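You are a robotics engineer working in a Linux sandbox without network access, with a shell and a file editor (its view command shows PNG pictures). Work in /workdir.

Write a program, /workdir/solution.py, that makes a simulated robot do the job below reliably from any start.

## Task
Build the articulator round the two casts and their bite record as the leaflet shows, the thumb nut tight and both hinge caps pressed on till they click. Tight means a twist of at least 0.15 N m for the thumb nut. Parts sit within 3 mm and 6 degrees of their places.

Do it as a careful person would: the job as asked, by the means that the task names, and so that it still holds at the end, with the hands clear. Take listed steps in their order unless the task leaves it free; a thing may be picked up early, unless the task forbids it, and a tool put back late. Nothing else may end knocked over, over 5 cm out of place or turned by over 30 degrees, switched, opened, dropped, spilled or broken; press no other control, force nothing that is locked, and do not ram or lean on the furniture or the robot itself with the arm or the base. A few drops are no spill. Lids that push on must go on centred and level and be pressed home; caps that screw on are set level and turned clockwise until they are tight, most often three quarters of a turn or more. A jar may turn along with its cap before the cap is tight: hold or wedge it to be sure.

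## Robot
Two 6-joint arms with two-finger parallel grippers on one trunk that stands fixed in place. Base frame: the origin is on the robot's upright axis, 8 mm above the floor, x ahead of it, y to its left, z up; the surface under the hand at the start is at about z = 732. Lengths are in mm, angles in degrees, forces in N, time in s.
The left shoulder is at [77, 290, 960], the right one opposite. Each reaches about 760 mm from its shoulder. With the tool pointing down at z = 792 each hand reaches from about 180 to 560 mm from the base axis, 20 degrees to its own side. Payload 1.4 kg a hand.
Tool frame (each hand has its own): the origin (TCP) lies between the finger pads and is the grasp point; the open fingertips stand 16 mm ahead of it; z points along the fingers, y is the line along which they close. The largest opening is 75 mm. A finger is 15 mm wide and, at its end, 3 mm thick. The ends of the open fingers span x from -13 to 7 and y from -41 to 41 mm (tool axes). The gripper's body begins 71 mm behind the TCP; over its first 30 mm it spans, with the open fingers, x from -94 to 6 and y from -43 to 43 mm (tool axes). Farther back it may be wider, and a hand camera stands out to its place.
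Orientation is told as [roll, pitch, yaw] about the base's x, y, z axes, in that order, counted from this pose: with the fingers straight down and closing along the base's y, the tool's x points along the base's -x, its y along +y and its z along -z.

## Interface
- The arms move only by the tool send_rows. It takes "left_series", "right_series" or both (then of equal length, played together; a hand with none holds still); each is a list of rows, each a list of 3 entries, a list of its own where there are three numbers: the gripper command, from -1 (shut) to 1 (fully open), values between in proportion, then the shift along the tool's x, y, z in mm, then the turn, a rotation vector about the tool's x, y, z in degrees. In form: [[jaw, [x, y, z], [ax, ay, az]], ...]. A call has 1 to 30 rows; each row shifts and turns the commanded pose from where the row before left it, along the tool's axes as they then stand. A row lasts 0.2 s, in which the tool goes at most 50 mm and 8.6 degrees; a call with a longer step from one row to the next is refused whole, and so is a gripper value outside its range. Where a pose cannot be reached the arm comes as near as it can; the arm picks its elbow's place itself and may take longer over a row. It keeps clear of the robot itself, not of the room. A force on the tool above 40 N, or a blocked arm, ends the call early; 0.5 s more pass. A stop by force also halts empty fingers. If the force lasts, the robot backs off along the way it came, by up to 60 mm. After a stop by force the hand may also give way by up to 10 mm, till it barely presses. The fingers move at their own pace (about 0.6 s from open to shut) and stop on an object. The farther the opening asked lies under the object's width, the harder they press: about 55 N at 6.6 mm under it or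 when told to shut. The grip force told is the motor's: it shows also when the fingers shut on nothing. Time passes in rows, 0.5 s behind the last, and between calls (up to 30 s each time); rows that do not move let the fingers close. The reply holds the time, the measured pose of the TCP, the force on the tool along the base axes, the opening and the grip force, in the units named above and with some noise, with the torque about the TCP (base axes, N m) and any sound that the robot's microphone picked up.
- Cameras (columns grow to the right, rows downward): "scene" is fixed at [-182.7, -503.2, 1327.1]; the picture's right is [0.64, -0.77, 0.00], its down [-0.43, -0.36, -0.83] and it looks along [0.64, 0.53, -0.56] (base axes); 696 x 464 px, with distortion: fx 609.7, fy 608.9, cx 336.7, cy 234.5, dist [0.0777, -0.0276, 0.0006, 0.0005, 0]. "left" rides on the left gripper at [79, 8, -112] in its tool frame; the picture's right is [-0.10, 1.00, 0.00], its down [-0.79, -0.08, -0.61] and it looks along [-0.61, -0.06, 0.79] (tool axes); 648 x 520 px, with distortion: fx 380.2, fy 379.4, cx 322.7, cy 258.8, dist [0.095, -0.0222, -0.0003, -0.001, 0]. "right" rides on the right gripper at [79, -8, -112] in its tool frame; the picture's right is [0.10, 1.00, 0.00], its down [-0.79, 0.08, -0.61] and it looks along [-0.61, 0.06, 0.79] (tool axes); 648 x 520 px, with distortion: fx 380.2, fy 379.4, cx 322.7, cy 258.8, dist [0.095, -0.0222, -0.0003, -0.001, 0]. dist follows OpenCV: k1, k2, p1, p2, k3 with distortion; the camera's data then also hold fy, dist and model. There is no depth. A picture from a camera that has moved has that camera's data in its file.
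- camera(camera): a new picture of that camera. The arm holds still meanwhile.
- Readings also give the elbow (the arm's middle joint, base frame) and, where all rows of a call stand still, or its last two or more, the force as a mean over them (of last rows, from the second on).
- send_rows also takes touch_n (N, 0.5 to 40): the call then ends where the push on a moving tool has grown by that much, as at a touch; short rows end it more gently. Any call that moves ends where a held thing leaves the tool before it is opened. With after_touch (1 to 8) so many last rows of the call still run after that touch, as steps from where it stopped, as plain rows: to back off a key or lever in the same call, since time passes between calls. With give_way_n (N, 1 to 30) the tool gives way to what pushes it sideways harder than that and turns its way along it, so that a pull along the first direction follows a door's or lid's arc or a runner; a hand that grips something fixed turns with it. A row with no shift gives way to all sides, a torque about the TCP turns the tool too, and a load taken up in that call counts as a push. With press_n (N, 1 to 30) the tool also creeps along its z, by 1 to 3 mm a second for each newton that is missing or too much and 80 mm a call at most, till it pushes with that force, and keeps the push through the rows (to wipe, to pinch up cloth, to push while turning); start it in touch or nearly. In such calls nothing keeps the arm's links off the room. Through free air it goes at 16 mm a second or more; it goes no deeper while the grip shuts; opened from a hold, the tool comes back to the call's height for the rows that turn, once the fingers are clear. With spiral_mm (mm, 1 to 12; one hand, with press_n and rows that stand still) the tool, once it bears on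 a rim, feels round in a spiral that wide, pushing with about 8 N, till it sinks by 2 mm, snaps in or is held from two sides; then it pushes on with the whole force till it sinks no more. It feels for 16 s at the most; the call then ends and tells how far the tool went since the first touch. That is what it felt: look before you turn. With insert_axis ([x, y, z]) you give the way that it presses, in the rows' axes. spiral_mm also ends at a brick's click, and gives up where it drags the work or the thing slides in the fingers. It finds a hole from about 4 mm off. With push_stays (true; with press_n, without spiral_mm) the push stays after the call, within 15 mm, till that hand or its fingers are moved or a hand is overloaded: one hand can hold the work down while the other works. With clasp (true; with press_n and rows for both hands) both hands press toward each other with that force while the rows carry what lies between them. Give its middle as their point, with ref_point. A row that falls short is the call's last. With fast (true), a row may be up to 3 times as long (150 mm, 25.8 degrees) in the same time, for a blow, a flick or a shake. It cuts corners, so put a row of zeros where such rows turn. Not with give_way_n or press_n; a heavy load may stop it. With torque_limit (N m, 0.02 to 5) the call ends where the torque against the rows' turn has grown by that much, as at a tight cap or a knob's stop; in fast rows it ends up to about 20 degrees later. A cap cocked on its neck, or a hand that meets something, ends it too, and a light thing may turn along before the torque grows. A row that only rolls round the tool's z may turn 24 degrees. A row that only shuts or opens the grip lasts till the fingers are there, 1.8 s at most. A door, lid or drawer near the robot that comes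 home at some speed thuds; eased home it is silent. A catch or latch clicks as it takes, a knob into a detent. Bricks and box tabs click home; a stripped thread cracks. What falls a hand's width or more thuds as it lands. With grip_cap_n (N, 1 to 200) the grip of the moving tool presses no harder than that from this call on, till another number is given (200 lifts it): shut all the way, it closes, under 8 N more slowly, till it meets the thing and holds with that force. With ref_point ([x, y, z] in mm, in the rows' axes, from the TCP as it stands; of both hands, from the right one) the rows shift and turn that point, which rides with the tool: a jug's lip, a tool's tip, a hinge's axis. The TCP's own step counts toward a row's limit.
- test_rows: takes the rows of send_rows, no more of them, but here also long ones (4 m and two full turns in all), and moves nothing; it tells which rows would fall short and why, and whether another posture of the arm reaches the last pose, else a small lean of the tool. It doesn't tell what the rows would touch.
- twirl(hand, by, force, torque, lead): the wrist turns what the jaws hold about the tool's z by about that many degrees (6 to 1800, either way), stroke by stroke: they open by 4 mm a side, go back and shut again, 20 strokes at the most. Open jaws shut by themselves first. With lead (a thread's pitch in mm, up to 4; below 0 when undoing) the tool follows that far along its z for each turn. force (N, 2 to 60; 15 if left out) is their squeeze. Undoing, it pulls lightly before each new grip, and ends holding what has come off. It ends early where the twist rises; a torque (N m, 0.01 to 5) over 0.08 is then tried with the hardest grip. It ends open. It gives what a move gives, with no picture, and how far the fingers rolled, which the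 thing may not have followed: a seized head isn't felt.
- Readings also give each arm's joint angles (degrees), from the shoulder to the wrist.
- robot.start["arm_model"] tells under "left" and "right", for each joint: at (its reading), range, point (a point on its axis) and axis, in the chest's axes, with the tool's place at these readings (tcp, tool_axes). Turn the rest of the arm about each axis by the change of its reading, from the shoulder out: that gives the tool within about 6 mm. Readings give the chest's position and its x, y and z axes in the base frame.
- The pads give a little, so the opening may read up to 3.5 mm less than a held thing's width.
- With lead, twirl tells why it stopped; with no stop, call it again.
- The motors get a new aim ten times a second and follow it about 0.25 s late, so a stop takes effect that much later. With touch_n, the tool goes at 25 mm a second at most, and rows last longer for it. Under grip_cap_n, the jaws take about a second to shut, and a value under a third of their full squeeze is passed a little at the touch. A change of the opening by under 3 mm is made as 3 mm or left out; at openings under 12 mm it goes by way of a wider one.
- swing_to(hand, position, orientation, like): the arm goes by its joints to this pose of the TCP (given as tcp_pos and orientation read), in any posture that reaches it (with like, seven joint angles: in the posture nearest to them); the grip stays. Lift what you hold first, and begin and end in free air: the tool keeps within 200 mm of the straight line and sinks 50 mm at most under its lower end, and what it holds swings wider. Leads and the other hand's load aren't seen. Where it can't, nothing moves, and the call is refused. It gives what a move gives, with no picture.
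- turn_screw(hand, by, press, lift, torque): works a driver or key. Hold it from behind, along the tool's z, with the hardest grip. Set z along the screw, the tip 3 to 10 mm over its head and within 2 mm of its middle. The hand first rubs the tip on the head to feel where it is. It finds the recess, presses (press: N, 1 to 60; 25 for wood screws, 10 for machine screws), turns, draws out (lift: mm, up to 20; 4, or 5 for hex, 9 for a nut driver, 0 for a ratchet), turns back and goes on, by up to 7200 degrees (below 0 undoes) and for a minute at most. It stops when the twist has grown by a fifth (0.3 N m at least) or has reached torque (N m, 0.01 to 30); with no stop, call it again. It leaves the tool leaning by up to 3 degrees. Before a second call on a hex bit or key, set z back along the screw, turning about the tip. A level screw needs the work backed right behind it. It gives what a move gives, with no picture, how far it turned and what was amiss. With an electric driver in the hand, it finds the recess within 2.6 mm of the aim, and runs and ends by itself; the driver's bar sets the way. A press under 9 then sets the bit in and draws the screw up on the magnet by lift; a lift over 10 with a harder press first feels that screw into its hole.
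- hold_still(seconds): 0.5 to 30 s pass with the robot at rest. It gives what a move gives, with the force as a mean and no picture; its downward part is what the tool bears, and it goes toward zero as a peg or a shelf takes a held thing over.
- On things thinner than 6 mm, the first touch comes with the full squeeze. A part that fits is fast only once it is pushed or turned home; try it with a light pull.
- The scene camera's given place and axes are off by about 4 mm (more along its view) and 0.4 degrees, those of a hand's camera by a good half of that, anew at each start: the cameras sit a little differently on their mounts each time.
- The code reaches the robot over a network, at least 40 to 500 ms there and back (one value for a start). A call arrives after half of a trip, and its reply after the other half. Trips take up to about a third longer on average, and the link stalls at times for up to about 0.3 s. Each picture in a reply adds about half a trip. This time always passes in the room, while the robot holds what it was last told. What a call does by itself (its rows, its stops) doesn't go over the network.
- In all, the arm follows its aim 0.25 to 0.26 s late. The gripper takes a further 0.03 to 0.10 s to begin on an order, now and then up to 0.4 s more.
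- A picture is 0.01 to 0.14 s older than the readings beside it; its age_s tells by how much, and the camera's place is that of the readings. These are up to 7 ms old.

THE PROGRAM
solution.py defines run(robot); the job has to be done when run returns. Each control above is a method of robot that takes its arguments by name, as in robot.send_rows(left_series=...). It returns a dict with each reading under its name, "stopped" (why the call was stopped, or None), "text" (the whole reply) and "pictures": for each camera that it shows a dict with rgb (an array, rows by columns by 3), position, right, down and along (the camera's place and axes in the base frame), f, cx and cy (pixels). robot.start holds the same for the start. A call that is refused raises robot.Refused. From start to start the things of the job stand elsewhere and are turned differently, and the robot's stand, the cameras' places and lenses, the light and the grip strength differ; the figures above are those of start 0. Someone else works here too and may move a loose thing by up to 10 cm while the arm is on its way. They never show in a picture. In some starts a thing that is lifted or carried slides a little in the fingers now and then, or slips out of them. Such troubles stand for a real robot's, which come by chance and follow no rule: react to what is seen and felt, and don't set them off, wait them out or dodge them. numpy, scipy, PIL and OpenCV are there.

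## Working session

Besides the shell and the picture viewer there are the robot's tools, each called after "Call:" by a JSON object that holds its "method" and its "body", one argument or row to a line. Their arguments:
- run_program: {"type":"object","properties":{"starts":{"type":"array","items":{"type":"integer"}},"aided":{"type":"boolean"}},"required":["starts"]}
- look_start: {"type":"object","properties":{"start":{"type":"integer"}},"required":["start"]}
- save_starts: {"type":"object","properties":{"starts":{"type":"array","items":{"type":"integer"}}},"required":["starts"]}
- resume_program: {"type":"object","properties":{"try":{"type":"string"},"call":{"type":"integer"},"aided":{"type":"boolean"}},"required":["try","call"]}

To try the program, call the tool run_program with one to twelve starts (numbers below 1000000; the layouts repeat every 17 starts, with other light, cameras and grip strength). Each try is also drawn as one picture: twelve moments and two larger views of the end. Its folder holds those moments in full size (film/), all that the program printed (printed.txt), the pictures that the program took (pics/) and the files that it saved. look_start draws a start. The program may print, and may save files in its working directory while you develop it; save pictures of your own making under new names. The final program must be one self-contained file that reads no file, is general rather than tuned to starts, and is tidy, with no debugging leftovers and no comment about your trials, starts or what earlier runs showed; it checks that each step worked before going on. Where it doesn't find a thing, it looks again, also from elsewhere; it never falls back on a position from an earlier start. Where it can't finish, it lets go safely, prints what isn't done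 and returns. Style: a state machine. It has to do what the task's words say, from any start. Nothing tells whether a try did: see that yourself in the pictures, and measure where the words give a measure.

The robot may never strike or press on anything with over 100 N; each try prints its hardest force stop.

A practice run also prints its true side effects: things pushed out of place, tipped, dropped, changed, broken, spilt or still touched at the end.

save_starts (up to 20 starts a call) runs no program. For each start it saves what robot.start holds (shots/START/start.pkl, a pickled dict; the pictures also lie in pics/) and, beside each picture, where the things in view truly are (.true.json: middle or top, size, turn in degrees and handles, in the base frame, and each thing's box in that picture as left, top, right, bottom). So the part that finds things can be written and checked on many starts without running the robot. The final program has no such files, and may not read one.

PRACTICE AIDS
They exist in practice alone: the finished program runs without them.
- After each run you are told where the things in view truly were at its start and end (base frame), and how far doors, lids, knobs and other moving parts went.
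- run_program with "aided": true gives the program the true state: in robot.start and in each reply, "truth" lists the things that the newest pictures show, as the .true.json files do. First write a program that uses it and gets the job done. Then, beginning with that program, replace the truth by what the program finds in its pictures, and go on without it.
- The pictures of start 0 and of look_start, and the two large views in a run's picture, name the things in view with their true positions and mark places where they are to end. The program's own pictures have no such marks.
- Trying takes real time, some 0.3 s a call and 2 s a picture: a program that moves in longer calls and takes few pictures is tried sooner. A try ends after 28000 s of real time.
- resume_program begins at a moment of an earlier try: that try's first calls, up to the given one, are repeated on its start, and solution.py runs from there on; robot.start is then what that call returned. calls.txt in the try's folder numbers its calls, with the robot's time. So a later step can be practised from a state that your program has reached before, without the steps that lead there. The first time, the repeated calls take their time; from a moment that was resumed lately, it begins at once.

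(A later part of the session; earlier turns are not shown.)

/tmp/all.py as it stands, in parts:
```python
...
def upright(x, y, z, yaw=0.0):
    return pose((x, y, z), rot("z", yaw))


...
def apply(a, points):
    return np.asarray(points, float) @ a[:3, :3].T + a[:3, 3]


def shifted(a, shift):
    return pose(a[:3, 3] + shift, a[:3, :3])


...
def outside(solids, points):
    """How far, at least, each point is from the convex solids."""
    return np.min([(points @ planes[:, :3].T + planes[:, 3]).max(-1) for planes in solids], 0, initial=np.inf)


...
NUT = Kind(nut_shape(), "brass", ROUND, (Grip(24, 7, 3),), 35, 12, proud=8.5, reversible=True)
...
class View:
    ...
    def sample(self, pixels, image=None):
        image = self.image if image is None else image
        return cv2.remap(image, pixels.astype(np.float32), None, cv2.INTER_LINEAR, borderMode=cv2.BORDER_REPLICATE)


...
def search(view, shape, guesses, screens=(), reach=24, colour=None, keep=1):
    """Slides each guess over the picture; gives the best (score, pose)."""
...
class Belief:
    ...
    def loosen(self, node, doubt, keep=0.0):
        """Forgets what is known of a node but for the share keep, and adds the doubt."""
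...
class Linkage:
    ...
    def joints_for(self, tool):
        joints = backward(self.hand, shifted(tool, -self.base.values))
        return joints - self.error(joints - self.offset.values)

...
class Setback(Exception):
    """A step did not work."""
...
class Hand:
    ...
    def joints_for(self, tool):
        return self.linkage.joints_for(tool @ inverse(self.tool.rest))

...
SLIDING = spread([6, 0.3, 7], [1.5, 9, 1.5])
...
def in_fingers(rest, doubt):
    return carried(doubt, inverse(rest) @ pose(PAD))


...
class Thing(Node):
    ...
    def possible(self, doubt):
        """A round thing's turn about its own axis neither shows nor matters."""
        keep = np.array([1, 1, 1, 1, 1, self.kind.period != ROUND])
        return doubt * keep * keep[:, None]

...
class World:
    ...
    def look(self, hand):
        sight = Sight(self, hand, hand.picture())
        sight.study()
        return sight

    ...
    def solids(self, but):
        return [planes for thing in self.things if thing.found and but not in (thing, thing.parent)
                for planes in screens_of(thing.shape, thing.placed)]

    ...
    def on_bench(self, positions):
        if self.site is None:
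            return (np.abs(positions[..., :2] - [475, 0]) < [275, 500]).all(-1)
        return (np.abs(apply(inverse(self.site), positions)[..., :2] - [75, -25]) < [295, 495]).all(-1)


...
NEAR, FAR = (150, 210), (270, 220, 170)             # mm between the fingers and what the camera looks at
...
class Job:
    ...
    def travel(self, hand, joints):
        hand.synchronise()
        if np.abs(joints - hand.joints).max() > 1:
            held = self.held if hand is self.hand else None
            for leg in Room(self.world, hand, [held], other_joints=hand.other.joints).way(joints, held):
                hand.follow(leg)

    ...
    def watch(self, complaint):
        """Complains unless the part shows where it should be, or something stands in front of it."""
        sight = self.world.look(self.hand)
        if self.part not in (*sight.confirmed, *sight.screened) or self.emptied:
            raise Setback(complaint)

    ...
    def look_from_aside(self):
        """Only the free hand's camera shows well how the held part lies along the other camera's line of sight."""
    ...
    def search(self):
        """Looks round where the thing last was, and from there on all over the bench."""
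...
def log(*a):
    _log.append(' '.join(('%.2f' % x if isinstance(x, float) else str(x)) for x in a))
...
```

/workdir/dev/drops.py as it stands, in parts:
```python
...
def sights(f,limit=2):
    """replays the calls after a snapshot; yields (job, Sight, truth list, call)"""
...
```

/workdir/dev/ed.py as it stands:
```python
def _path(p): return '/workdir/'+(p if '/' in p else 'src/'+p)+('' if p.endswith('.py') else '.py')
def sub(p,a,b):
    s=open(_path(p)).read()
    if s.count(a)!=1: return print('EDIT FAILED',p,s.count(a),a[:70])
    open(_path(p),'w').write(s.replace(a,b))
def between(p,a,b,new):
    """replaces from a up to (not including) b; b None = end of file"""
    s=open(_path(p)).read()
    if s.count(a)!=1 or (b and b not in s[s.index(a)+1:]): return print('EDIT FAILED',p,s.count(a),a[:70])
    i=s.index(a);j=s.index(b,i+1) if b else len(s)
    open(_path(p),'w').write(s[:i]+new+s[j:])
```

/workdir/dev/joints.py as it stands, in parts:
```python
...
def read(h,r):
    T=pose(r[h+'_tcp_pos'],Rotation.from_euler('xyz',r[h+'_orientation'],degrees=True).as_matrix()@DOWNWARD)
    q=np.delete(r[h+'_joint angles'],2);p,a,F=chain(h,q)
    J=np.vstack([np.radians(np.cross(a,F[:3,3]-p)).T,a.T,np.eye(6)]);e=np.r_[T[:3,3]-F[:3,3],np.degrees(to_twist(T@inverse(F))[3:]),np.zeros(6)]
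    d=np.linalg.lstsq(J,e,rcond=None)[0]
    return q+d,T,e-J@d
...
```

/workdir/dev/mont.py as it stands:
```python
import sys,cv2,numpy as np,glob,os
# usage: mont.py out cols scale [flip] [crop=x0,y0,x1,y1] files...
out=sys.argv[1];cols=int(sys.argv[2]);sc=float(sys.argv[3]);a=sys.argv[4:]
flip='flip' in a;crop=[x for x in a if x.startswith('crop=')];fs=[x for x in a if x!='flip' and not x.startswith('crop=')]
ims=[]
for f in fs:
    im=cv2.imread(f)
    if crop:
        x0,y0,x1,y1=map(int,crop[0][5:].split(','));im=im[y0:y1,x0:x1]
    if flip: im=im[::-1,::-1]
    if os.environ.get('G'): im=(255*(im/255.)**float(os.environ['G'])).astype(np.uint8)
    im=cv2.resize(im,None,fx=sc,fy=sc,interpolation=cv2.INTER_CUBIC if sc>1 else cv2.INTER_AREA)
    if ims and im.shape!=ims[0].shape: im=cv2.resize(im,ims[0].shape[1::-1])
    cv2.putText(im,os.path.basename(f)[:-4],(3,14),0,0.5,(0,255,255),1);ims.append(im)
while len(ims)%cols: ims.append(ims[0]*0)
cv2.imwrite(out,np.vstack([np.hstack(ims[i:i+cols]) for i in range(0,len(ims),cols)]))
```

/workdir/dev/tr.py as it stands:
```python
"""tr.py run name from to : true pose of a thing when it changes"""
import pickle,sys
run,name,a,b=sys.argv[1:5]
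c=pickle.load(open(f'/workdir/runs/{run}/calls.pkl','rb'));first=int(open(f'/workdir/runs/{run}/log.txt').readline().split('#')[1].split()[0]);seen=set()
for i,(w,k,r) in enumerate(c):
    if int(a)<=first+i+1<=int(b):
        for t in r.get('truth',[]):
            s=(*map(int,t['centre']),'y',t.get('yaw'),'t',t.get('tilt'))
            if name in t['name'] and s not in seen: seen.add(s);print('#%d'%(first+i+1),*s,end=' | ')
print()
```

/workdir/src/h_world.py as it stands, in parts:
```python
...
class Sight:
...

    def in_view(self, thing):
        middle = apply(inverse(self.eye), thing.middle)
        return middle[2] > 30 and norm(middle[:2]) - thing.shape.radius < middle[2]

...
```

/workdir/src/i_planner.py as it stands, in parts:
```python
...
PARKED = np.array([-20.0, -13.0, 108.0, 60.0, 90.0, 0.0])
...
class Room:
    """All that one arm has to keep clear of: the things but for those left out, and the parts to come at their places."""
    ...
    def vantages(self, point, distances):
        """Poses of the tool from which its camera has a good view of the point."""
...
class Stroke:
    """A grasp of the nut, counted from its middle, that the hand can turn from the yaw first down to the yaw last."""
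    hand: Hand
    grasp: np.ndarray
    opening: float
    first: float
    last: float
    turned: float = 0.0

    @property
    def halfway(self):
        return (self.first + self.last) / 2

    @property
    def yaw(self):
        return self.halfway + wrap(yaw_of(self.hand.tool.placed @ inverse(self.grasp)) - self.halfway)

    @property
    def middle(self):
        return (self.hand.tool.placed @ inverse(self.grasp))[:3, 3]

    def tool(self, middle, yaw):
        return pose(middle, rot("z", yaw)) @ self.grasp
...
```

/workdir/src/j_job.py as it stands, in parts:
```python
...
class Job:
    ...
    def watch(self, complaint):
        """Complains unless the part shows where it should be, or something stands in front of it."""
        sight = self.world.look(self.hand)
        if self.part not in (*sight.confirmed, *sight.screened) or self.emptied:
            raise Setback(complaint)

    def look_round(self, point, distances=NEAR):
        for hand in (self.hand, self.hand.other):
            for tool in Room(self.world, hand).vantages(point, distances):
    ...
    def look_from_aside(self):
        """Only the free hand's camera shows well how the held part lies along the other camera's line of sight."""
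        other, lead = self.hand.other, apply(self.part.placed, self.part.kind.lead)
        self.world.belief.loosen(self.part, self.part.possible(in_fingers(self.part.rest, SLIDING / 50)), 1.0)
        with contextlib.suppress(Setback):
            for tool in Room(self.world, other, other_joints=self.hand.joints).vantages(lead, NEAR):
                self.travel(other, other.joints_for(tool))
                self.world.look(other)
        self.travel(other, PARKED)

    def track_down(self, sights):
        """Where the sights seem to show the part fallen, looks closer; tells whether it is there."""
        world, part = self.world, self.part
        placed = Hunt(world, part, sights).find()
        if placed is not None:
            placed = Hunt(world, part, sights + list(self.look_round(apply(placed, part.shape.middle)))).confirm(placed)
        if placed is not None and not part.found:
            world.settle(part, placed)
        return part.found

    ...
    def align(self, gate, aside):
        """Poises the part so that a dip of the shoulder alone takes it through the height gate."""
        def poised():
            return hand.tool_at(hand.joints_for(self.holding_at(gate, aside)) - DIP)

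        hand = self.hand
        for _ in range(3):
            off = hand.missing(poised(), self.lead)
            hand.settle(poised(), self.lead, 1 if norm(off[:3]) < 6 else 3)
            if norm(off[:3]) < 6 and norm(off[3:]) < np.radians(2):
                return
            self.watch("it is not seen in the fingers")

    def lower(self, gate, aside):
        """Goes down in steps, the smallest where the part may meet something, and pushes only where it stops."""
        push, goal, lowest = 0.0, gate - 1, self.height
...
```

```bash
cd /workdir && python3 - <<'EOF'
import glob,re,collections
C=collections.defaultdict(list)
for f in glob.glob('runs/0[34][1237]_*/log.txt'):
    L=open(f).read().split('\n');part=None;stop=False
    for l in L:
        if re.search(r'tilt -?\d+ cost',l): stop='stopover' in l
        if l.startswith('TURN_BACK'): stop=True
        if l.startswith('BRING'): part=None if stop else l[6:].split(' #')[0]
        elif part and l.startswith('  look #'):
            ok=re.findall(r' (\w{4}) (\d+)/(\d+)',l);own=part[0]+part.split()[-1][:3]
            order=['ffra','itab','mpla','lcas','brec','ucas','lpos','rpos','aarm','tnut','lcap','rcap','ipin']
            prev=order[:order.index(own)];C[part].append((sum(n in prev for n,_,_ in ok),f[5:-8],l[:150]));part=None
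for p,v in C.items():
    print(p,sorted(collections.Counter(x[0] for x in v).items()))
    for x in v:
        if x[0]==0: print('   ',x[1:])
EOF
```

```text
incisal table [(1, 35)]
mounting plate [(1, 2), (2, 35)]
lower cast [(2, 21), (3, 15)]
bite record [(2, 1), (3, 10), (4, 22)]
upper cast [(3, 2), (4, 23), (5, 6)]
left post [(1, 21), (2, 8), (6, 2)]
right post [(1, 5), (2, 26)]
arm [(3, 10), (4, 14), (5, 5), (8, 3)]
thumb nut [(2, 6), (3, 1), (5, 9), (6, 3), (7, 9), (8, 5), (9, 2)]
left cap [(2, 9), (3, 4), (4, 3), (5, 7), (6, 3), (7, 2), (9, 3)]
right cap [(0, 1), (2, 2), (3, 5), (4, 5), (5, 9), (6, 1), (7, 3), (8, 1), (9, 3), (10, 2), (11, 2)]
    ('043_start60', '  look #1397 p248 r 0.2s ssta 98/97, ipin 92/85')
incisal pin [(1, 1), (4, 2), (5, 12), (6, 13), (7, 2), (8, 1), (9, 1), (10, 1), (11, 1), (12, 2)]
```

```bash
cd /workdir && cat dev/wrapper.py; cat dev/build.py
```

```text
# ---- development wrapper: logging only ----
import pickle, time, traceback, io, os
np.set_printoptions(suppress=True, linewidth=220, precision=2)
RESUME = None
_log = []
_T0 = time.process_time()
def log(*a):
    _log.append(' '.join(('%.2f' % x if isinstance(x, float) else str(x)) for x in a))
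def tw(a):
    return to_twist(a) * [1, 1, 1, 57.3, 57.3, 57.3]
class Spy:
    def __init__(s, robot):
        s.r = robot; s.start = robot.start; s.Refused = robot.Refused; s.n = 0; s.pics = 0; s.calls = []; s.truth = {}; s.clock = 0; s.last = robot.start
    def __getattr__(s, name):
        f = getattr(s.r, name)
        def g(**k):
            try: rep = f(**k)
            except s.Refused as e:
                log('   REFUSED', name, e); raise
            s.n += 1; s.pics += name == 'camera'
            s.calls.append((name, k, {a: b for a, b in rep.items() if a != 'pictures'}))
            if name == 'camera': s.truth = rep.get('truth', [])
            if 'clock' in rep: s.clock = rep['clock']; s.last = rep
            odd = {a: b for a, b in rep.items() if b and not a.startswith(('left_', 'right_', 'chest', 'left joints', 'right joints')) and a not in ('text', 'truth', 'pictures', 'clock')}
            if odd: log('   #%d' % s.n, name, odd)
            return rep
        return g
_study = Sight.study; _fit = Sight.fit; _learn = Sight.learn; _track = Sight.track
def study(s):
    s.fits = {}; s.learned = {}; t = time.process_time()
    before = {x: (x.found, s.belief.expect(s.camera, x)[0]) for x in s.world.things if x.parent}
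    _study(s); out = s.confirmed
    spy = s.world.robot
    im = (255 * (s.view.rgb[..., ::-1] / 255.) ** .8).astype(np.uint8); im = cv2.resize(im, None, fx=1.5, fy=1.5, interpolation=cv2.INTER_CUBIC)
    words = []
    for x, f in {**s.fits, **s.learned}.items():
        if f.seen < 0.2: continue
        words.append('%s%s %d/%d' % ('' if x in out else '!', ('+' if x in out and not before.get(x, [0])[0] else '') + x.name[0] + x.name.split()[-1][:3], f.score * 100, f.seen * 100))
        o = f.outline; miss, clear = o.misses(f.at, .7)
        for p, m, c in zip(s.view.project(apply(f.at, o.points)), miss, clear):
            q = (p + .5) * 1.5 - .5
            cv2.circle(im, (int(q[0] * 16), int(q[1] * 16)), 9, ((0, 255, 0) if x in out else (0, 255, 255)) if abs(m) < 1 and c > .3 else (0, 0, 255), -1, cv2.LINE_AA, 4)
    cv2.imwrite('v%04d.jpg' % spy.n, im[::-1, ::-1], [cv2.IMWRITE_JPEG_QUALITY, 88])
    log('  look #%d p%d %s %.1fs' % (spy.n, spy.pics, s.hand.name[0], time.process_time() - t), ', '.join(words))
    for x in (s.world.frame, JOB.part):
        if x in out and x in before: log('      surprise', x.name, tw(inverse(before[x][1]) @ s.belief.expect(s.camera, x)[0]))
    if JOB.part and JOB.part.kind is NUT and not JOB.held and JOB.part.parent is s.world.frame: log('      NUT', *[tw(inverse(s.world.frame.placed @ x.seat) @ x.placed).round(1) for x in (JOB.part, s.world.named['arm'], s.world.named['upper cast'], s.world.named['bite record'])])
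    if JOB.held: log('      to target', tw(inverse(JOB.target) @ JOB.part.placed))
    return out
def fit(s, thing, *a):
    f = _fit(s, thing, *a)
    if not a: s.fits[thing] = f
    return f
def learn(s, thing, f):
    s.learned[thing] = f; return _learn(s, thing, f)
Sight.study, Sight.fit, Sight.learn = study, fit, learn
_creep = Hand.creep; _follow = Hand.follow; _jaws = Hand.set_jaws
D6 = np.array([1, 1, 1, 57.3, 57.3, 57.3])
def creep(s, goal, point, push=NO_FORCE, free=True, **k):
    a = s.missing(goal, point) * D6; q = s.joints; _creep(s, goal, point, push, free, **k)
    log('    creep #%d' % s.robot.n, a.round(1), '->', (s.missing(goal, point) * D6).round(1), 'dq', (s.joints - q).round(2), 'F', s.reading('ft_force'), *(['push %.1f h %.2f' % (norm(push), JOB.height)] if JOB.held and not free else ['force', push.round(1)] if push.any() else []))
def follow(s, path, *a, **k):
    _follow(s, path, *a, **k)
    if len(path) > 2: log('    follow #%d' % s.robot.n, s.name[0], len(path), s.tool.placed[:3, 3].round(0), 'q', s.joints.round(0), 'err', s.joints - path[-1], 'load', s.load, 'fr', s.friction_at(s.joints))
_send = Hand.send
def send(s, c, **k):
    import sys
    who = sys._getframe(2).f_code.co_name; a = s.tool.placed; _send(s, c, **k)
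    if who in ('tighten', 'press'): log('    %s #%d' % (who, s.robot.n), 'moved', (-s.missing(a, PAD) * D6).round(1), 'lag6 %.2f' % (s.command - s.joints - s.load)[5], 'F', s.reading('ft_force'), 'T', s.reading('torque'), s.gap)
Hand.send = send
def jaws(s, *a, **k):
    _jaws(s, *a, **k); log('    jaws #%d' % s.robot.n, a, s.gap, s.reading('grip_force'), 'F', s.reading('ft_force'))
Hand.creep, Hand.follow, Hand.set_jaws = creep, follow, jaws
_CONST = lambda: {k: v for k, v in globals().items() if isinstance(v, (Kind, type)) and getattr(v, '__module__', None) == Kind.__module__}
class _P(pickle.Pickler):
    def persistent_id(s, o):
        if isinstance(o, Spy): return 'robot'
        if not hasattr(s, 'ids'):
            s.ids = {id(v): k for k, v in _CONST().items()}; s.ids.update({id(v.shape): k + '.shape' for k, v in _CONST().items() if isinstance(v, Kind)})
        return s.ids.get(id(o))
class _U(pickle.Unpickler):
    def persistent_load(s, k): return s.spy if k == 'robot' else eval(k)
    def load(s):
        j = super().load()
        for x in j.world.things:
            x.best_score = getattr(x, 'best_score', 1.0)
        for h in j.world.hands: h.roughness = getattr(h, 'roughness', np.ones(6))
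        return j
def snapshot(job, name):
    for h in job.world.hands: h.reply = {k: v for k, v in h.reply.items() if k != 'pictures'}
    with open('s%04d_%s.pkl' % (job.robot.n, name), 'wb') as f: _P(f, 1).dump(job)
def _state(name):
    f = getattr(Job, name)
    @functools.wraps(f)
    def g(s):
        log('%s %s #%d t=%.0f cpu=%.0f' % (name.upper(), s.part.name if s.part else '', s.robot.n, s.robot.clock, time.process_time() - _T0))
        if name in SNAP: snapshot(s, name)
        try: out = f(s)
        except Exception as e:
            log('  SETBACK', repr(e)); raise
        finally: open('log.txt', 'w').write('\n'.join(_log) + '\n')
        if name in ('plan', 'look_ahead', 'make_room') and out == s.approach: log('   ', s.part.name, s.move.hand.name, s.move.grip, 'tilt %.0f cost %.1f' % (s.move.tilt, s.move.cost), 'stopover' if s.move.stopover else '')
        if name in ('make_room', 'press') and s.touch: log('    touch', s.touch.hand.name, 'cost %.1f lean %.0f' % (s.touch.cost, 180 - tilt_of(s.touch.attitude)), s.touch.shift)
        if name in ('search', 'draw') and s.part.parent: log('    now', s.part.found, s.part.middle, 'tilt %.0f' % tilt_of(s.part.placed))
        if name == 'verify': log('    seat error', tw(inverse(s.world.frame.placed @ s.part.seat) @ s.part.placed))
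        if name in ('survey', 'finish'):
            for x in s.world.things: log('   ', x.name, x.found, x.done, x.middle.round(1), '%.1f %.1f' % (wrap(yaw_of(x.placed) - 90), tilt_of(x.placed)))
            if name == 'finish':
                for x in s.world.parts: log('    MISFIT', x.name, tw(inverse(s.world.place_of(x)) @ x.placed).round(1))
            log('    bench', s.world.bench.placed[2, 3])
        return out
    setattr(Job, name, g)
SNAP = ('choose', 'search', 'lift', 'insert', 'tighten', 'recover', 'inspect')
STATES = 'prepare start_afresh survey search look_again choose look_ahead make_room draw turn_back bring plan approach grip lift carry insert true_up release verify reach_nut grip_nut straighten_cast slacken tighten open_nut centre_arm press check_cap put_down recover inspect finish'.split()
def run(robot):
    global JOB
    for n in STATES:
        if hasattr(Job, n): _state(n)
    spy = Spy(robot); pickle.dump({k: v for k, v in robot.start.items() if k != 'pictures'}, open('start.pkl', 'wb'))
    try:
        if RESUME:
            u = _U(open(RESUME, 'rb')); u.spy = spy; JOB = u.load()
            n, name = os.path.basename(RESUME)[1:-4].split('_', 1); spy.n = int(n)
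            JOB.prepare = getattr(JOB, name)
        else: JOB = Job(spy)
        JOB.run()
    except Exception: log(traceback.format_exc()); print(traceback.format_exc()[-700:])
    open('log.txt', 'w').write('\n'.join(_log) + '\n'); pickle.dump(spy.calls, open('calls.pkl', 'wb'))
    print('calls %d pics %d clock %.0f cpu %.0f' % (spy.n, spy.pics, spy.clock, time.process_time() - _T0))
"""python3 dev/build.py [final] [extra.py ...]: concatenates src (and the dev wrapper) into solution.py"""
import glob,sys
text=''.join(open(f).read().rstrip('\n')+'\n\n\n' for f in sorted(glob.glob('/workdir/src/*.py')))
if 'final' not in sys.argv:
    text+=open('/workdir/dev/wrapper.py').read()
    for f in sys.argv[1:]: text+='\n\n'+open(f).read()
open('/workdir/solution.py','w').write(text.rstrip('\n')+'\n')
compile(text,'solution.py','exec');print(text.count('\n'),'lines')
```

```bash
cd /workdir && cat > /tmp/e1.py <<'EOF'
from ed import *
sub('j_job','''            raise Setback(complaint)

''','''            raise Setback(complaint)
        return sight

''')
between('j_job','        other, lead = self.hand.other, apply(self.part.placed','    def track_down','''        other, lead, sights = self.hand.other, apply(self.part.placed, self.part.kind.lead), []
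        self.world.belief.loosen(self.part, self.part.possible(in_fingers(self.part.rest, SLIDING / 50)), 1.0)
        with contextlib.suppress(Setback):
            for tool in Room(self.world, other, other_joints=self.hand.joints).vantages(lead, NEAR):
                self.travel(other, other.joints_for(tool))
                sights.append(self.world.look(other))
        self.travel(other, PARKED)
        return sights

''')
sub('j_job','''        self.watch("it is not seen in the fingers")
        if not (self.world.frame.found or self.move.stopover):
            raise Setback("the frame is not where it was")
''','''        assured = self.watch("it is not seen in the fingers").shows_articulator or self.move.stopover
        if not assured and not any(sight.shows_articulator for sight in self.look_from_aside()):
            self.world.frame.found = False
            raise Setback("the frame is not where it was")
''')
sub('h_world','''    def in_view(self, thing):''','''    @property
    def shows_articulator(self):
        frame = self.world.frame
        return frame.found and any(thing is frame or thing.set_on for thing in self.confirmed)

    def in_view(self, thing):''')
EOF
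dev/py /tmp/e1.py; cat > dev/x_move.py <<'EOF'
# test harness: the believed frame / stand is shifted, as if the real one had been moved
import random
def _shove(job, thing, rng):
    w = job.world
    for _ in range(200):
        a = rng.uniform(0, 6.3); d = rng.uniform(30, 100); by = np.array([np.cos(a) * d, np.sin(a) * d, 0]); yaw = rng.uniform(-15, 15)
        new = shifted(thing.rest, by) @ upright(0, 0, 0, yaw); sk = apply(w.bench.placed @ new, thing.shape.skin)
        if outside(w.solids(thing), sk).min() > 10 and w.on_bench(sk).all() and by[0] < 20: break
    thing.rest = new; print('SHOVE', thing.name, by.round(), round(yaw)); log('  SETBACK (none) SHOVE', thing.name, by.round(), round(yaw))
_bring, _plan = Job.bring, Job.plan
def bring(self):
    rng = random.Random(int(self.robot.start['left_tcp_pos'][0] * 10))
    if self.part.name in rng.sample(['incisal table', 'mounting plate', 'lower cast', 'bite record', 'left post', 'arm'], 2) and not hasattr(self.part, 'shoved') and not self.move.stopover:
        self.part.shoved = True; _shove(self, self.world.frame, random.Random(rng.random() + len(self.part.name)))
    return _bring(self)
def plan(self):
    rng = random.Random(int(self.robot.start['left_tcp_pos'][1] * 10))
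    if self.part.name == rng.choice(['left post', 'right post']) and not hasattr(self.world, 'shoved'):
        self.world.shoved = True; _shove(self, self.world.stand, rng)
    if self.part.kind is NUT: return self.finish
    return _plan(self)
Job.bring, Job.plan = bring, plan
EOF
python3 dev/build.py dev/x_move.py
```

```text
2814 lines
```

Call:
{"method": "run_program", "body": {
  "starts": [1002,31,49,53],
  "aided": true
}}

```text
start 1002: the program ran to its end; ended at 490 s after 208 calls; force stops 0; side effects: none; picture: runs/044_start1002/film.png
truly, at the start (base frame, mm): incisal table middle [678.0, -54.0, 745.0], turned 15.0 degrees; mounting plate middle [590.0, -162.0, 744.0], turned -48.0 degrees; yellow lower cast middle [504.0, -100.0, 754.0], turned 129.0 degrees; bite record middle [563.0, -16.0, 739.0], turned 45.0 degrees; green upper cast middle [646.0, -224.0, 764.0], turned -129.0 degrees; fork post middle [393.0, -525.0, 801.0], turned -126.0 degrees; fork post middle [334.0, -606.0, 801.0], turned -126.0 degrees; articulator arm middle [298.0, -416.0, 740.0], turned -121.0 degrees; incisal pin middle [363.0, -567.0, 796.0], turned -126.0 degrees; hinge cap middle [431.0, -633.0, 741.0], turned 174.0 degrees; hinge cap middle [202.0, -519.0, 741.0], turned 32.0 degrees; thumb nut middle [191.0, -672.0, 741.0], turned -29.0 degrees; disinfectant spray bottle trigger middle [138.0, -855.0, 1084.0], turned to -0.0 degrees (shut 0.0, open 20.0); disinfectant spray bottle middle [118.0, -879.0, 1016.0], turned -131.0 degrees; post stand middle [364.0, -566.0, 749.0], turned -126.0 degrees
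truly, at the end (base frame, mm): incisal table middle [683.0, -60.0, 747.0], turned 8.0 degrees; mounting plate middle [590.0, -162.0, 744.0], turned -48.0 degrees; yellow lower cast middle [504.0, -100.0, 754.0], turned 129.0 degrees; bite record middle [563.0, -16.0, 739.0], turned 45.0 degrees; green upper cast middle [646.0, -224.0, 764.0], turned -129.0 degrees; fork post middle [393.0, -525.0, 801.0], turned -126.0 degrees; fork post middle [334.0, -606.0, 801.0], turned -126.0 degrees; articulator arm middle [298.0, -416.0, 740.0], turned -121.0 degrees; incisal pin middle [363.0, -567.0, 796.0], turned -126.0 degrees; hinge cap middle [431.0, -633.0, 741.0], turned 174.0 degrees; hinge cap middle [202.0, -519.0, 741.0], turned 32.0 degrees; articulator frame middle [450.0, -307.0, 748.0], turned -131.0 degrees; post stand middle [364.0, -566.0, 749.0], turned -126.0 degrees; articulator leaflet middle [640.0, -470.0, 866.0], turned -131.0 degrees
truly, parts that move: disinfectant spray bottle trigger turns from 0 (shut) to 20 (open) degrees: -0 at the start, -0 to -0 on the way, -0 at the end
SHOVE frame [-21.  48.   0.] -10
bring, incisal table: the frame is not where it was
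draw, incisal table: it did not follow the fingers
draw, incisal table: it is not under the fingers
approach, incisal table: it is no longer there
approach, incisal table: it is no longer there
draw, incisal table: it is not under the fingers
draw, incisal table: it is not under the fingers
approach, incisal table: it is no longer there
approach, incisal table: it is no longer there
draw, incisal table: it is not under the fingers
approach, incisal table: it is no longer there
not done: the incisal table is not fitted
not done: the mounting plate is not fitted
not done: the lower cast is not fitted
not done: the bite record is not fitted
not done: the upper cast is not fitted
not done: the left post is not fitted
not done: the right post is not fitted
not done: the arm is not fitted
not done: the thumb nut is not fitted
not done: the left cap is not fitted
not done: the right cap is not fitted
not done: the incisal pin is not fitted
calls 208 pics 51 clock 489 cpu 57

start 31: the program ran to its end; ended at 909 s after 441 calls; force stops 0; side effects: none; picture: runs/044_start31/film.png
truly, at the start (base frame, mm): incisal table middle [567.0, 344.0, 758.0], turned 81.0 degrees; mounting plate middle [508.0, 254.0, 757.0], turned -168.0 degrees; yellow lower cast middle [414.0, 311.0, 767.0], turned -122.0 degrees; bite record middle [388.0, 195.0, 752.0], turned -23.0 degrees; green upper cast middle [487.0, 171.0, 777.0], turned 6.0 degrees; fork post middle [511.0, -242.0, 814.0], turned -92.0 degrees; fork post middle [508.0, -342.0, 814.0], turned -92.0 degrees; articulator arm middle [397.0, -130.0, 753.0], turned -90.0 degrees; incisal pin middle [510.0, -294.0, 809.0], turned -92.0 degrees; hinge cap middle [371.0, -310.0, 754.0], turned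 39.0 degrees; hinge cap middle [591.0, -266.0, 754.0], turned -42.0 degrees; thumb nut middle [514.0, -165.0, 754.0], turned -153.0 degrees; articulator frame middle [409.0, 42.0, 761.0], turned -91.0 degrees; disinfectant spray bottle trigger middle [519.0, -580.0, 1097.0], turned to -0.0 degrees (shut 0.0, open 20.0); disinfectant spray bottle middle [519.0, -611.0, 1029.0], turned -91.0 degrees; articulator leaflet middle [663.0, 19.0, 880.0], turned -91.0 degrees
truly, at the end (base frame, mm): incisal table middle [346.0, 43.0, 768.0], turned 33.0 degrees; mounting plate middle [418.0, 41.0, 767.0], turned -91.0 degrees; yellow lower cast middle [418.0, 41.0, 790.0], turned -91.0 degrees; bite record middle [415.0, 41.0, 811.0], turned -91.0 degrees; green upper cast middle [418.0, 41.0, 843.0], turned -91.0 degrees; fork post middle [476.0, 95.0, 812.0], turned -91.0 degrees; fork post middle [474.0, -14.0, 812.0], turned -91.0 degrees; articulator arm middle [407.0, 42.0, 855.0], turned -91.0 degrees; incisal pin middle [510.0, -294.0, 809.0], turned -92.0 degrees; hinge cap middle [371.0, -310.0, 754.0], turned 39.0 degrees; hinge cap middle [591.0, -266.0, 754.0], turned -42.0 degrees; thumb nut middle [514.0, -165.0, 754.0], turned -153.0 degrees; disinfectant spray bottle trigger middle [519.0, -580.0, 1097.0], turned to -0.0 degrees (shut 0.0, open 20.0); model tongue middle [409.0, 537.0, 768.0], turned -91.0 degrees; disinfectant spray bottle middle [519.0, -611.0, 1029.0], turned -91.0 degrees; post stand middle [509.0, -292.0, 762.0], turned -92.0 degrees
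truly, parts that move: disinfectant spray bottle trigger turns from 0 (shut) to 20 (open) degrees: -0 at the start, -0 to -0 on the way, -0 at the end
SHOVE frame [ 18. -45.   0.] 6
bring, mounting plate: the frame is not where it was
SHOVE frame [-34.  -5.   0.] -14
bring, bite record: the frame is not where it was
SHOVE stand [-52. -38.   0.] -4
approach, right post: it is no longer there
not done: the thumb nut is not fitted
not done: the left cap is not fitted
not done: the right cap is not fitted
not done: the incisal pin is not fitted
calls 441 pics 97 clock 909 cpu 72

start 49: the program ran to its end; ended at 1002 s after 467 calls; force stops 0; side effects: none; picture: runs/044_start49/film.png
truly, at the start (base frame, mm): incisal table middle [307.0, 358.0, 753.0], turned 162.0 degrees; mounting plate middle [321.0, 190.0, 752.0], turned 25.0 degrees; yellow lower cast middle [388.0, 330.0, 762.0], turned -93.0 degrees; bite record middle [347.0, 444.0, 748.0], turned 26.0 degrees; green upper cast middle [551.0, 383.0, 772.0], turned 150.0 degrees; fork post middle [589.0, -146.0, 809.0], turned -104.0 degrees; fork post middle [564.0, -243.0, 809.0], turned -104.0 degrees; articulator arm middle [401.0, -73.0, 748.0], turned -94.0 degrees; incisal pin middle [577.0, -197.0, 804.0], turned -104.0 degrees; hinge cap middle [304.0, -211.0, 750.0], turned -109.0 degrees; hinge cap middle [429.0, -192.0, 750.0], turned 12.0 degrees; thumb nut middle [560.0, 267.0, 749.0], turned 14.0 degrees; disinfectant spray bottle middle [538.0, -524.0, 1025.0], turned -94.0 degrees; disinfectant spray bottle trigger middle [540.0, -494.0, 1092.0], turned to -0.0 degrees (shut 0.0, open 20.0); model molar middle [411.0, 724.0, 772.0], turned -94.0 degrees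; model tongue middle [483.0, 627.0, 763.0], turned -94.0 degrees
truly, at the end (base frame, mm): incisal table middle [397.0, 136.0, 763.0], turned 118.0 degrees; mounting plate middle [468.0, 132.0, 762.0], turned 86.0 degrees; yellow lower cast middle [468.0, 132.0, 785.0], turned -94.0 degrees; bite record middle [465.0, 132.0, 806.0], turned -94.0 degrees; green upper cast middle [467.0, 131.0, 838.0], turned -94.0 degrees; fork post middle [528.0, 183.0, 807.0], turned -93.0 degrees; fork post middle [521.0, 73.0, 807.0], turned -94.0 degrees; articulator arm middle [459.0, 132.0, 850.0], turned -94.0 degrees; incisal pin middle [576.0, -197.0, 804.0], turned -103.0 degrees; hinge cap middle [304.0, -211.0, 750.0], turned -109.0 degrees; hinge cap middle [429.0, -192.0, 750.0], turned 12.0 degrees; thumb nut middle [560.0, 267.0, 749.0], turned 14.0 degrees; disinfectant spray bottle trigger middle [540.0, -494.0, 1092.0], turned to -0.0 degrees (shut 0.0, open 20.0); disinfectant spray bottle middle [538.0, -524.0, 1025.0], turned -94.0 degrees; post stand middle [575.0, -195.0, 757.0], turned -103.0 degrees; articulator frame middle [459.0, 132.0, 756.0], turned -94.0 degrees
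truly, parts that move: disinfectant spray bottle trigger turns from 0 (shut) to 20 (open) degrees: -0 at the start, -0 to -0 on the way, -0 at the end
SHOVE frame [-77. -34.   0.] 13
bring, lower cast: the frame is not where it was
SHOVE frame [-78. -10.   0.] 6
bring, bite record: the frame is not where it was
SHOVE stand [-33.  34.   0.] 9
approach, left post: it is no longer there
not done: the thumb nut is not fitted
not done: the left cap is not fitted
not done: the right cap is not fitted
not done: the incisal pin is not fitted
calls 467 pics 108 clock 1002 cpu 74

start 53: the program ran to its end; ended at 976 s after 507 calls; force stops 0; side effects: none; picture: runs/044_start53/film.png
truly, at the start (base frame, mm): incisal table middle [363.0, 120.0, 755.0], turned 28.0 degrees; mounting plate middle [459.0, 166.0, 754.0], turned -92.0 degrees; yellow lower cast middle [439.0, 263.0, 764.0], turned 55.0 degrees; bite record middle [325.0, 293.0, 750.0], turned 116.0 degrees; green upper cast middle [549.0, 162.0, 774.0], turned -101.0 degrees; fork post middle [563.0, -285.0, 811.0], turned -94.0 degrees; articulator arm middle [405.0, -202.0, 750.0], turned -97.0 degrees; incisal pin middle [560.0, -337.0, 806.0], turned -94.0 degrees; hinge cap middle [470.0, -313.0, 752.0], turned 94.0 degrees; hinge cap middle [481.0, -450.0, 752.0], turned -65.0 degrees; thumb nut middle [308.0, -66.0, 751.0], turned 131.0 degrees; articulator frame middle [447.0, -7.0, 758.0], turned -94.0 degrees; post stand middle [560.0, -335.0, 759.0], turned -94.0 degrees; articulator leaflet middle [698.0, -22.0, 877.0], turned -95.0 degrees; model tongue middle [475.0, 488.0, 765.0], turned -94.0 degrees
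truly, at the end (base frame, mm): yellow lower cast middle [456.0, -7.0, 787.0], turned -94.0 degrees; bite record middle [454.0, -7.0, 808.0], turned -94.0 degrees; green upper cast middle [456.0, -7.0, 840.0], turned -95.0 degrees; fork post middle [517.0, 44.0, 809.0], turned -94.0 degrees; fork post middle [509.0, -66.0, 809.0], turned -94.0 degrees; articulator arm middle [446.0, -6.0, 852.0], turned -94.0 degrees; incisal pin middle [560.0, -337.0, 806.0], turned -94.0 degrees; hinge cap middle [470.0, -313.0, 752.0], turned 94.0 degrees; hinge cap middle [481.0, -450.0, 752.0], turned -65.0 degrees; model tongue middle [475.0, 488.0, 765.0], turned -94.0 degrees; model molar middle [404.0, 585.0, 774.0], turned -94.0 degrees; disinfectant spray bottle trigger middle [524.0, -633.0, 1094.0], turned to -0.0 degrees (shut 0.0, open 20.0); model incisor middle [456.0, 581.0, 776.0], turned -94.0 degrees; disinfectant spray bottle middle [522.0, -664.0, 1027.0], turned -94.0 degrees; model canine middle [507.0, 578.0, 778.0], turned -94.0 degrees; post stand middle [559.0, -335.0, 759.0], turned -94.0 degrees
truly, parts that move: disinfectant spray bottle trigger turns from 0 (shut) to 20 (open) degrees: -0 at the start, -0 to -0 on the way, -0 at the end
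SHOVE frame [-17.  25.   0.] -9
bring, incisal table: the frame is not where it was
SHOVE frame [-30. -11.   0.] 8
bring, mounting plate: the frame is not where it was
insert, bite record: the arm does not reach there
SHOVE stand [ -3. -81.   0.] 12
approach, left post: it is no longer there
not done: the thumb nut is not fitted
not done: the left cap is not fitted
not done: the right cap is not fitted
not done: the incisal pin is not fitted
calls 507 pics 117 clock 976 cpu 81
```

```bash
cd /workdir && awk '/^TURN_BACK/{f=1} f' runs/044_start1002/log.txt | grep -v "follow #" | cut -c1-170 | head -56; python3 dev/tr.py 044_start1002 "incisal table" 30 210 | cut -c1-700
```

```text
TURN_BACK incisal table #76 t=170 cpu=15
BRING incisal table #76 t=170 cpu=15
  look #80 p26 r 0.2s itab 85/97
      surprise incisal table [ 0.13 -0.57 -0.5  -2.5  -0.59  0.  ]
      to target [-3.7  -1.13 19.25 -2.27 -0.08  0.37]
INSERT incisal table #80 t=181 cpu=15
  look #82 p27 r 0.2s itab 81/97
      surprise incisal table [-0.02  0.29 -0.03 -0.   -0.02  0.  ]
      to target [-1.3   0.5   2.47  0.22 -0.04 -0.07]
    creep #83 [ 0.8 -0.3  2.6  0.3 -0.2  0.1] -> [ 1.2 -0.1  3.2  0.3 -0.2  0.1] dq [ 0.03 -0.24  0.48 -0.38  0.05  0.  ] F [ 3.2  1.  -1.2]
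    creep #84 [ 1.2 -0.1  3.2  0.3 -0.2  0.1] -> [ 1.  -0.1  3.2  0.3 -0.1  0.1] dq [ 0.01 -0.01  0.08 -0.12  0.05  0.02] F [ 4.2  2.3 -1.2]
    creep #85 [ 1.  -0.1  3.2  0.3 -0.1  0.1] -> [ 1.  -0.2  3.1  0.3 -0.1  0.1] dq [ 0.    0.01 -0.02 -0.01 -0.   -0.  ] F [ 3.3  1.9 -1.3]
    creep #86 [ 1.  -0.2  3.1  0.3 -0.1  0.1] -> [-0.2 -0.8 -0.7  0.1  0.2  0.1] dq [-0.02 -0.35  0.01  0.04 -0.02 -0.01] F [ 0.5 -0.3 -1.2]
    creep #87 [-1.8 -1.6 -6.8 -0.1  0.6  0.1] -> [-1.4 -1.4 -5.2 -0.1  0.6  0.1] dq [ 0.01  0.14  0.27 -0.33 -0.02 -0.  ] F [ 0.3 -0.2  0.8] push 0.0 h 4.24
    creep #88 [-1.4 -1.4 -2.5 -0.1  0.6  0.1] -> [-1.3 -1.4 -2.4 -0.1  0.6  0.1] dq [-0.   -0.08  0.01  0.06 -0.02 -0.01] F [ 1.9  1.1 -0.5] push 0.0 h 4.16
    creep #89 [-1.3 -1.4 -2.5 -0.1  0.6  0.1] -> [1.3 0.  2.3 0.2 0.1 0.1] dq [-0.01  0.15  0.65 -0.22 -0.09 -0.02] F [-1.5 -1.9  3.1] push 2.5 h -0.67
    creep #90 [ 1.3  0.  -2.5  0.2  0.1  0.1] -> [-2.  -2.  -5.5 -0.1  0.7  0.1] dq [ 0.04  0.35 -1.08  0.01  0.14  0.05] F [-1.4 -0.6 -0.4] push 0.0 h 2.36
    creep #91 [-2.  -2.  -2.5 -0.1  0.7  0.1] -> [ 3.   0.3  0.3  0.6 -0.7  0. ] dq [ 0.02  0.05 -0.41  2.02  0.   -0.01] F [2.4 1.7 0.8] push 2.5 h -0.47
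    creep #92 [ 3.   0.3 -2.5  0.6 -0.7  0. ] -> [ 2.2  0.5 -0.2  0.9 -0.5  0.3] dq [ 0.09  0.54 -0.39 -0.38  0.5   0.02] F [-3.2 -2.5  5.7] push 5.0 h -2.80
    creep #93 [ 2.2  0.5 -2.5  0.9 -0.5  0.3] -> [-2.8 -3.4 -4.8 -0.4  0.9 -0.1] dq [-0.32 -0.27  0.81 -2.42 -0.84 -0.03] F [3.9 1.3 0.1] push 0.0 h -0.49
    creep #94 [-2.8 -3.4 -2.5 -0.4  0.9 -0.1] -> [-2.1 -3.  -1.2 -0.3  0.8 -0.1] dq [ 0.15 -0.04  0.33 -0.18  0.14  0.  ] F [2.6 1.5 1.4] push 2.5 h -1.79
    creep #95 [-2.1 -3.  -2.5 -0.3  0.8 -0.1] -> [-1.6 -3.8 -2.2 -0.3  0.8 -0.2] dq [ 0.16  0.12 -0.03  0.08 -0.05  0.  ] F [-1.2 -1.6  4.6] push 5.0 h -2.07
  look #97 p28 r 0.2s itab 81/100
      surprise incisal table [ 0.26 -2.61  0.77 -3.27 -0.23 -0.  ]
      to target [-4.5  -1.3   0.06 -2.41  0.41  0.21]
RELEASE incisal table #97 t=211 cpu=16
    jaws #98 (46.0,) 46.40 0.0 F [-3.7 -2.7  1. ]
VERIFY incisal table #99 t=215 cpu=16
  look #100 p29 r 0.1s itab 84/100
      surprise incisal table [-1.08  2.56  0.91  1.53 -0.08 -0.01]
    seat error [ 61.59 328.15  -9.62  -0.67   0.65 -53.6 ]
CHOOSE incisal table #100 t=215 cpu=16
SEARCH frame #100 t=215 cpu=16
    jaws #101 (75.0,) 75.00 0.1 F [-0.8  0.7 -0.8]
  look #104 p30 r 0.8s llea 87/49, ssta 97/27, itab 85/100, mpla 97/82, lcas 97/100, brec 98/100, ucas 68/100, lpos 74/30, aarm 76/52, +ffra 81/97
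      surprise frame [ 50.28 -14.11   1.66   0.02  -0.03   9.74]
      surprise frame [ 50.28 -14.11   1.66   0.02  -0.03   9.74]
    now True [ 443.72 -306.    747.54] tilt 0
CHOOSE frame #104 t=226 cpu=17
LOOK_AHEAD incisal table #104 t=226 cpu=17
PLAN incisal table #104 t=226 cpu=18
MAKE_ROOM incisal table #104 t=226 cpu=18
    touch right cost 4.1 lean 48 [  6.95 -39.39   0.  ]
DRAW incisal table #104 t=226 cpu=23
    jaws #105 (42.0,) 43.20 0.0 F [ 0.4 -0.1 -0.3]
  look #108 p31 r 0.1s itab 79/100
      surprise incisal table [ 0.71  0.4  -0.43  0.09 -0.03 -0.04]
    jaws #109 (0, 30) 0.70 0.0 F [-1.6 -1.1  0.3]
    creep #110 [  1.5  -5.7 -10.   -0.1  -0.4  -0.3] -> [-1.1 -1.6 -1.2 -0.4  0.3  0.1] dq [-0.45  0.65  1.45 -2.74  0.03  0.05] F [0.1 1.1 0.7]
    creep #111 [-1.1 -1.6 -1.2 -0.4  0.3  0.1] -> [ 1.3  0.9  1.1  0.2 -0.4  0.4] dq [ 0.1  -0.05 -0.01  0.91  0.46  0.04] F [-3.2 -1.  -0.1]
    creep #112 [ 1.3  0.9  1.1  0.2 -0.4  0.4] -> [ 0.8  0.6  0.8  0.1 -0.3  0.4] dq [ 0.06 -0.03  0.04 -0.26 -0.15  0.  ] F [-1.7 -0.4  0.7]
    creep #113 [ 0.8  0.6  0.8  0.1 -0.3  0.4] -> [-0.3 -0.2 -0.2 -0.1  0.   0.3] dq [ 0.    0.02 -0.04 -0.37 -0.12 -0.  ] F [ 1.   0.7 -0.1]
    creep #114 [-0.3 -0.2 -4.2 -0.1  0.   0.3] -> [-3.1 -1.5 -5.9 -0.4  0.8  0.3] dq [ 0.07  0.15 -0.03 -0.92  0.08 -0.03] F [-5.  -1.5  0.6]
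    creep #115 [-3.1 -1.5 -8.4 -0.4  0.8  0.3] -> [ 0.5  0.2 -0.7  0.  -0.2  0.3] dq [-0.05  0.54  0.01  0.63  0.    0.  ] F [-2.7 -0.5  0.9]
    jaws #120 (42.0,) 42.30 0.1 F [ 0.  -0.2 -0.2]
  look #121 p32 r 0.2s !itab 25/76, mpla 98/28
#30 678 -54 745 y 15.0 t 0 | #61 679 -53 745 y 15.0 t 0 | #62 675 -55 761 y 15.0 t 1 | #64 661 -62 792 y 15.0 t 5 | #65 387 -213 823 y 68.0 t 2 | #66 390 -212 779 y 69.0 t 2 | #75 396 -211 792 y 69.0 t 3 | #77 394 -211 820 y 69.0 t 3 | #78 682 -56 824 y 15.0 t 1 | #79 681 -51 764 y 15.0 t 2 | #81 681 -54 746 y 15.0 t 4 | #83 681 -54 747 y 15.0 t 4 | #86 682 -53 750 y 15.0 t 4 | #87 682 -53 749 y 15.0 t 4 | #89 679 -55 745 y 15.0 t 3 | #90 683 -53 748 y 15.0 t 4 | #91 678 -55 745 y 15.0 t 2 | #92 679 -55 745 y 15.0 t 1 | #93 683 -50 745 y 15.0 t 1 | #94 683 -51 745 y 15.0 t 1 | #98 683 -51 745 y 15.0 t 0 | #116 682 -50 745 y 15.0 t 2 | #117 683 -60 747 y 8.0 t 50 | 
```

```bash
cd /workdir && awk '/look #121/{f=1} f' runs/044_start1002/log.txt | grep -E "^(SEARCH|LOOK_AGAIN|DRAW|APPROACH)|look #|SETBACK|now " | sed -E 's/(look #[0-9]+).* ([!+]*itab [0-9/]+).*/\1 \2/; s/ t=.*//; s/incisal table//; s/ +/ /g' | cut -c1-60 | tr '\n' '|'; python3 dev/mont.py /tmp/m.png 3 0.6 runs/044_start1002/v0{108,121,12[4-9],13[0-4]}.jpg
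```

```text
 look #121 !itab 25/76| SETBACK Setback('it did not follow the fingers')|LOOK_AGAIN #122|SEARCH #122| look #126 +itab 62/100| now True [676.88 -61.39 743.01] tilt 0|DRAW #126| look #130 !itab 26/100| SETBACK Setback('it is not under the fingers')|LOOK_AGAIN #131|SEARCH #131| look #135 +itab 67/100| now True [676.94 -61.36 742.99] tilt 0|APPROACH #135| look #140 !itab 26/100| SETBACK Setback('it is no longer there')|LOOK_AGAIN #141|SEARCH #141| look #146 +itab 62/100| now True [676.97 -61.39 742.98] tilt 0|APPROACH #146| look #150 !itab 21/100| SETBACK Setback('it is no longer there')|LOOK_AGAIN #151|SEARCH #151| look #155 +itab 68/100| now True [676.93 -61.33 742.97] tilt 0|DRAW #155| look #159 !itab 28/100| SETBACK Setback('it is not under the fingers')|LOOK_AGAIN #160|SEARCH #160| look #164 +itab 61/100| now True [676.84 -61.32 742.96] tilt 0|DRAW #164| look #168 !itab 27/100| SETBACK Setback('it is not under the fingers')|LOOK_AGAIN #169|SEARCH #169| look #173 +itab 67/100| now True [676.81 -61.61 742.95] tilt 0|APPROACH #173| look #177 !itab 30/100| SETBACK Setback('it is no longer there')|LOOK_AGAIN #178| look #182 itab 54/100|APPROACH #182| look #186 !itab 23/100| SETBACK Setback('it is no longer there')|LOOK_AGAIN #187|SEARCH #187| look #191 +itab 66/100| now True [676.66 -61.55 742.94] tilt 0|DRAW #191| look #195 !itab 30/100| SETBACK Setback('it is not under the fingers')|LOOK_AGAIN #196| look #200 !itab 46/100| look #202 itab 61/100|APPROACH #202| look #206 !itab 31/100| SETBACK Setback('it is no longer there')|
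```

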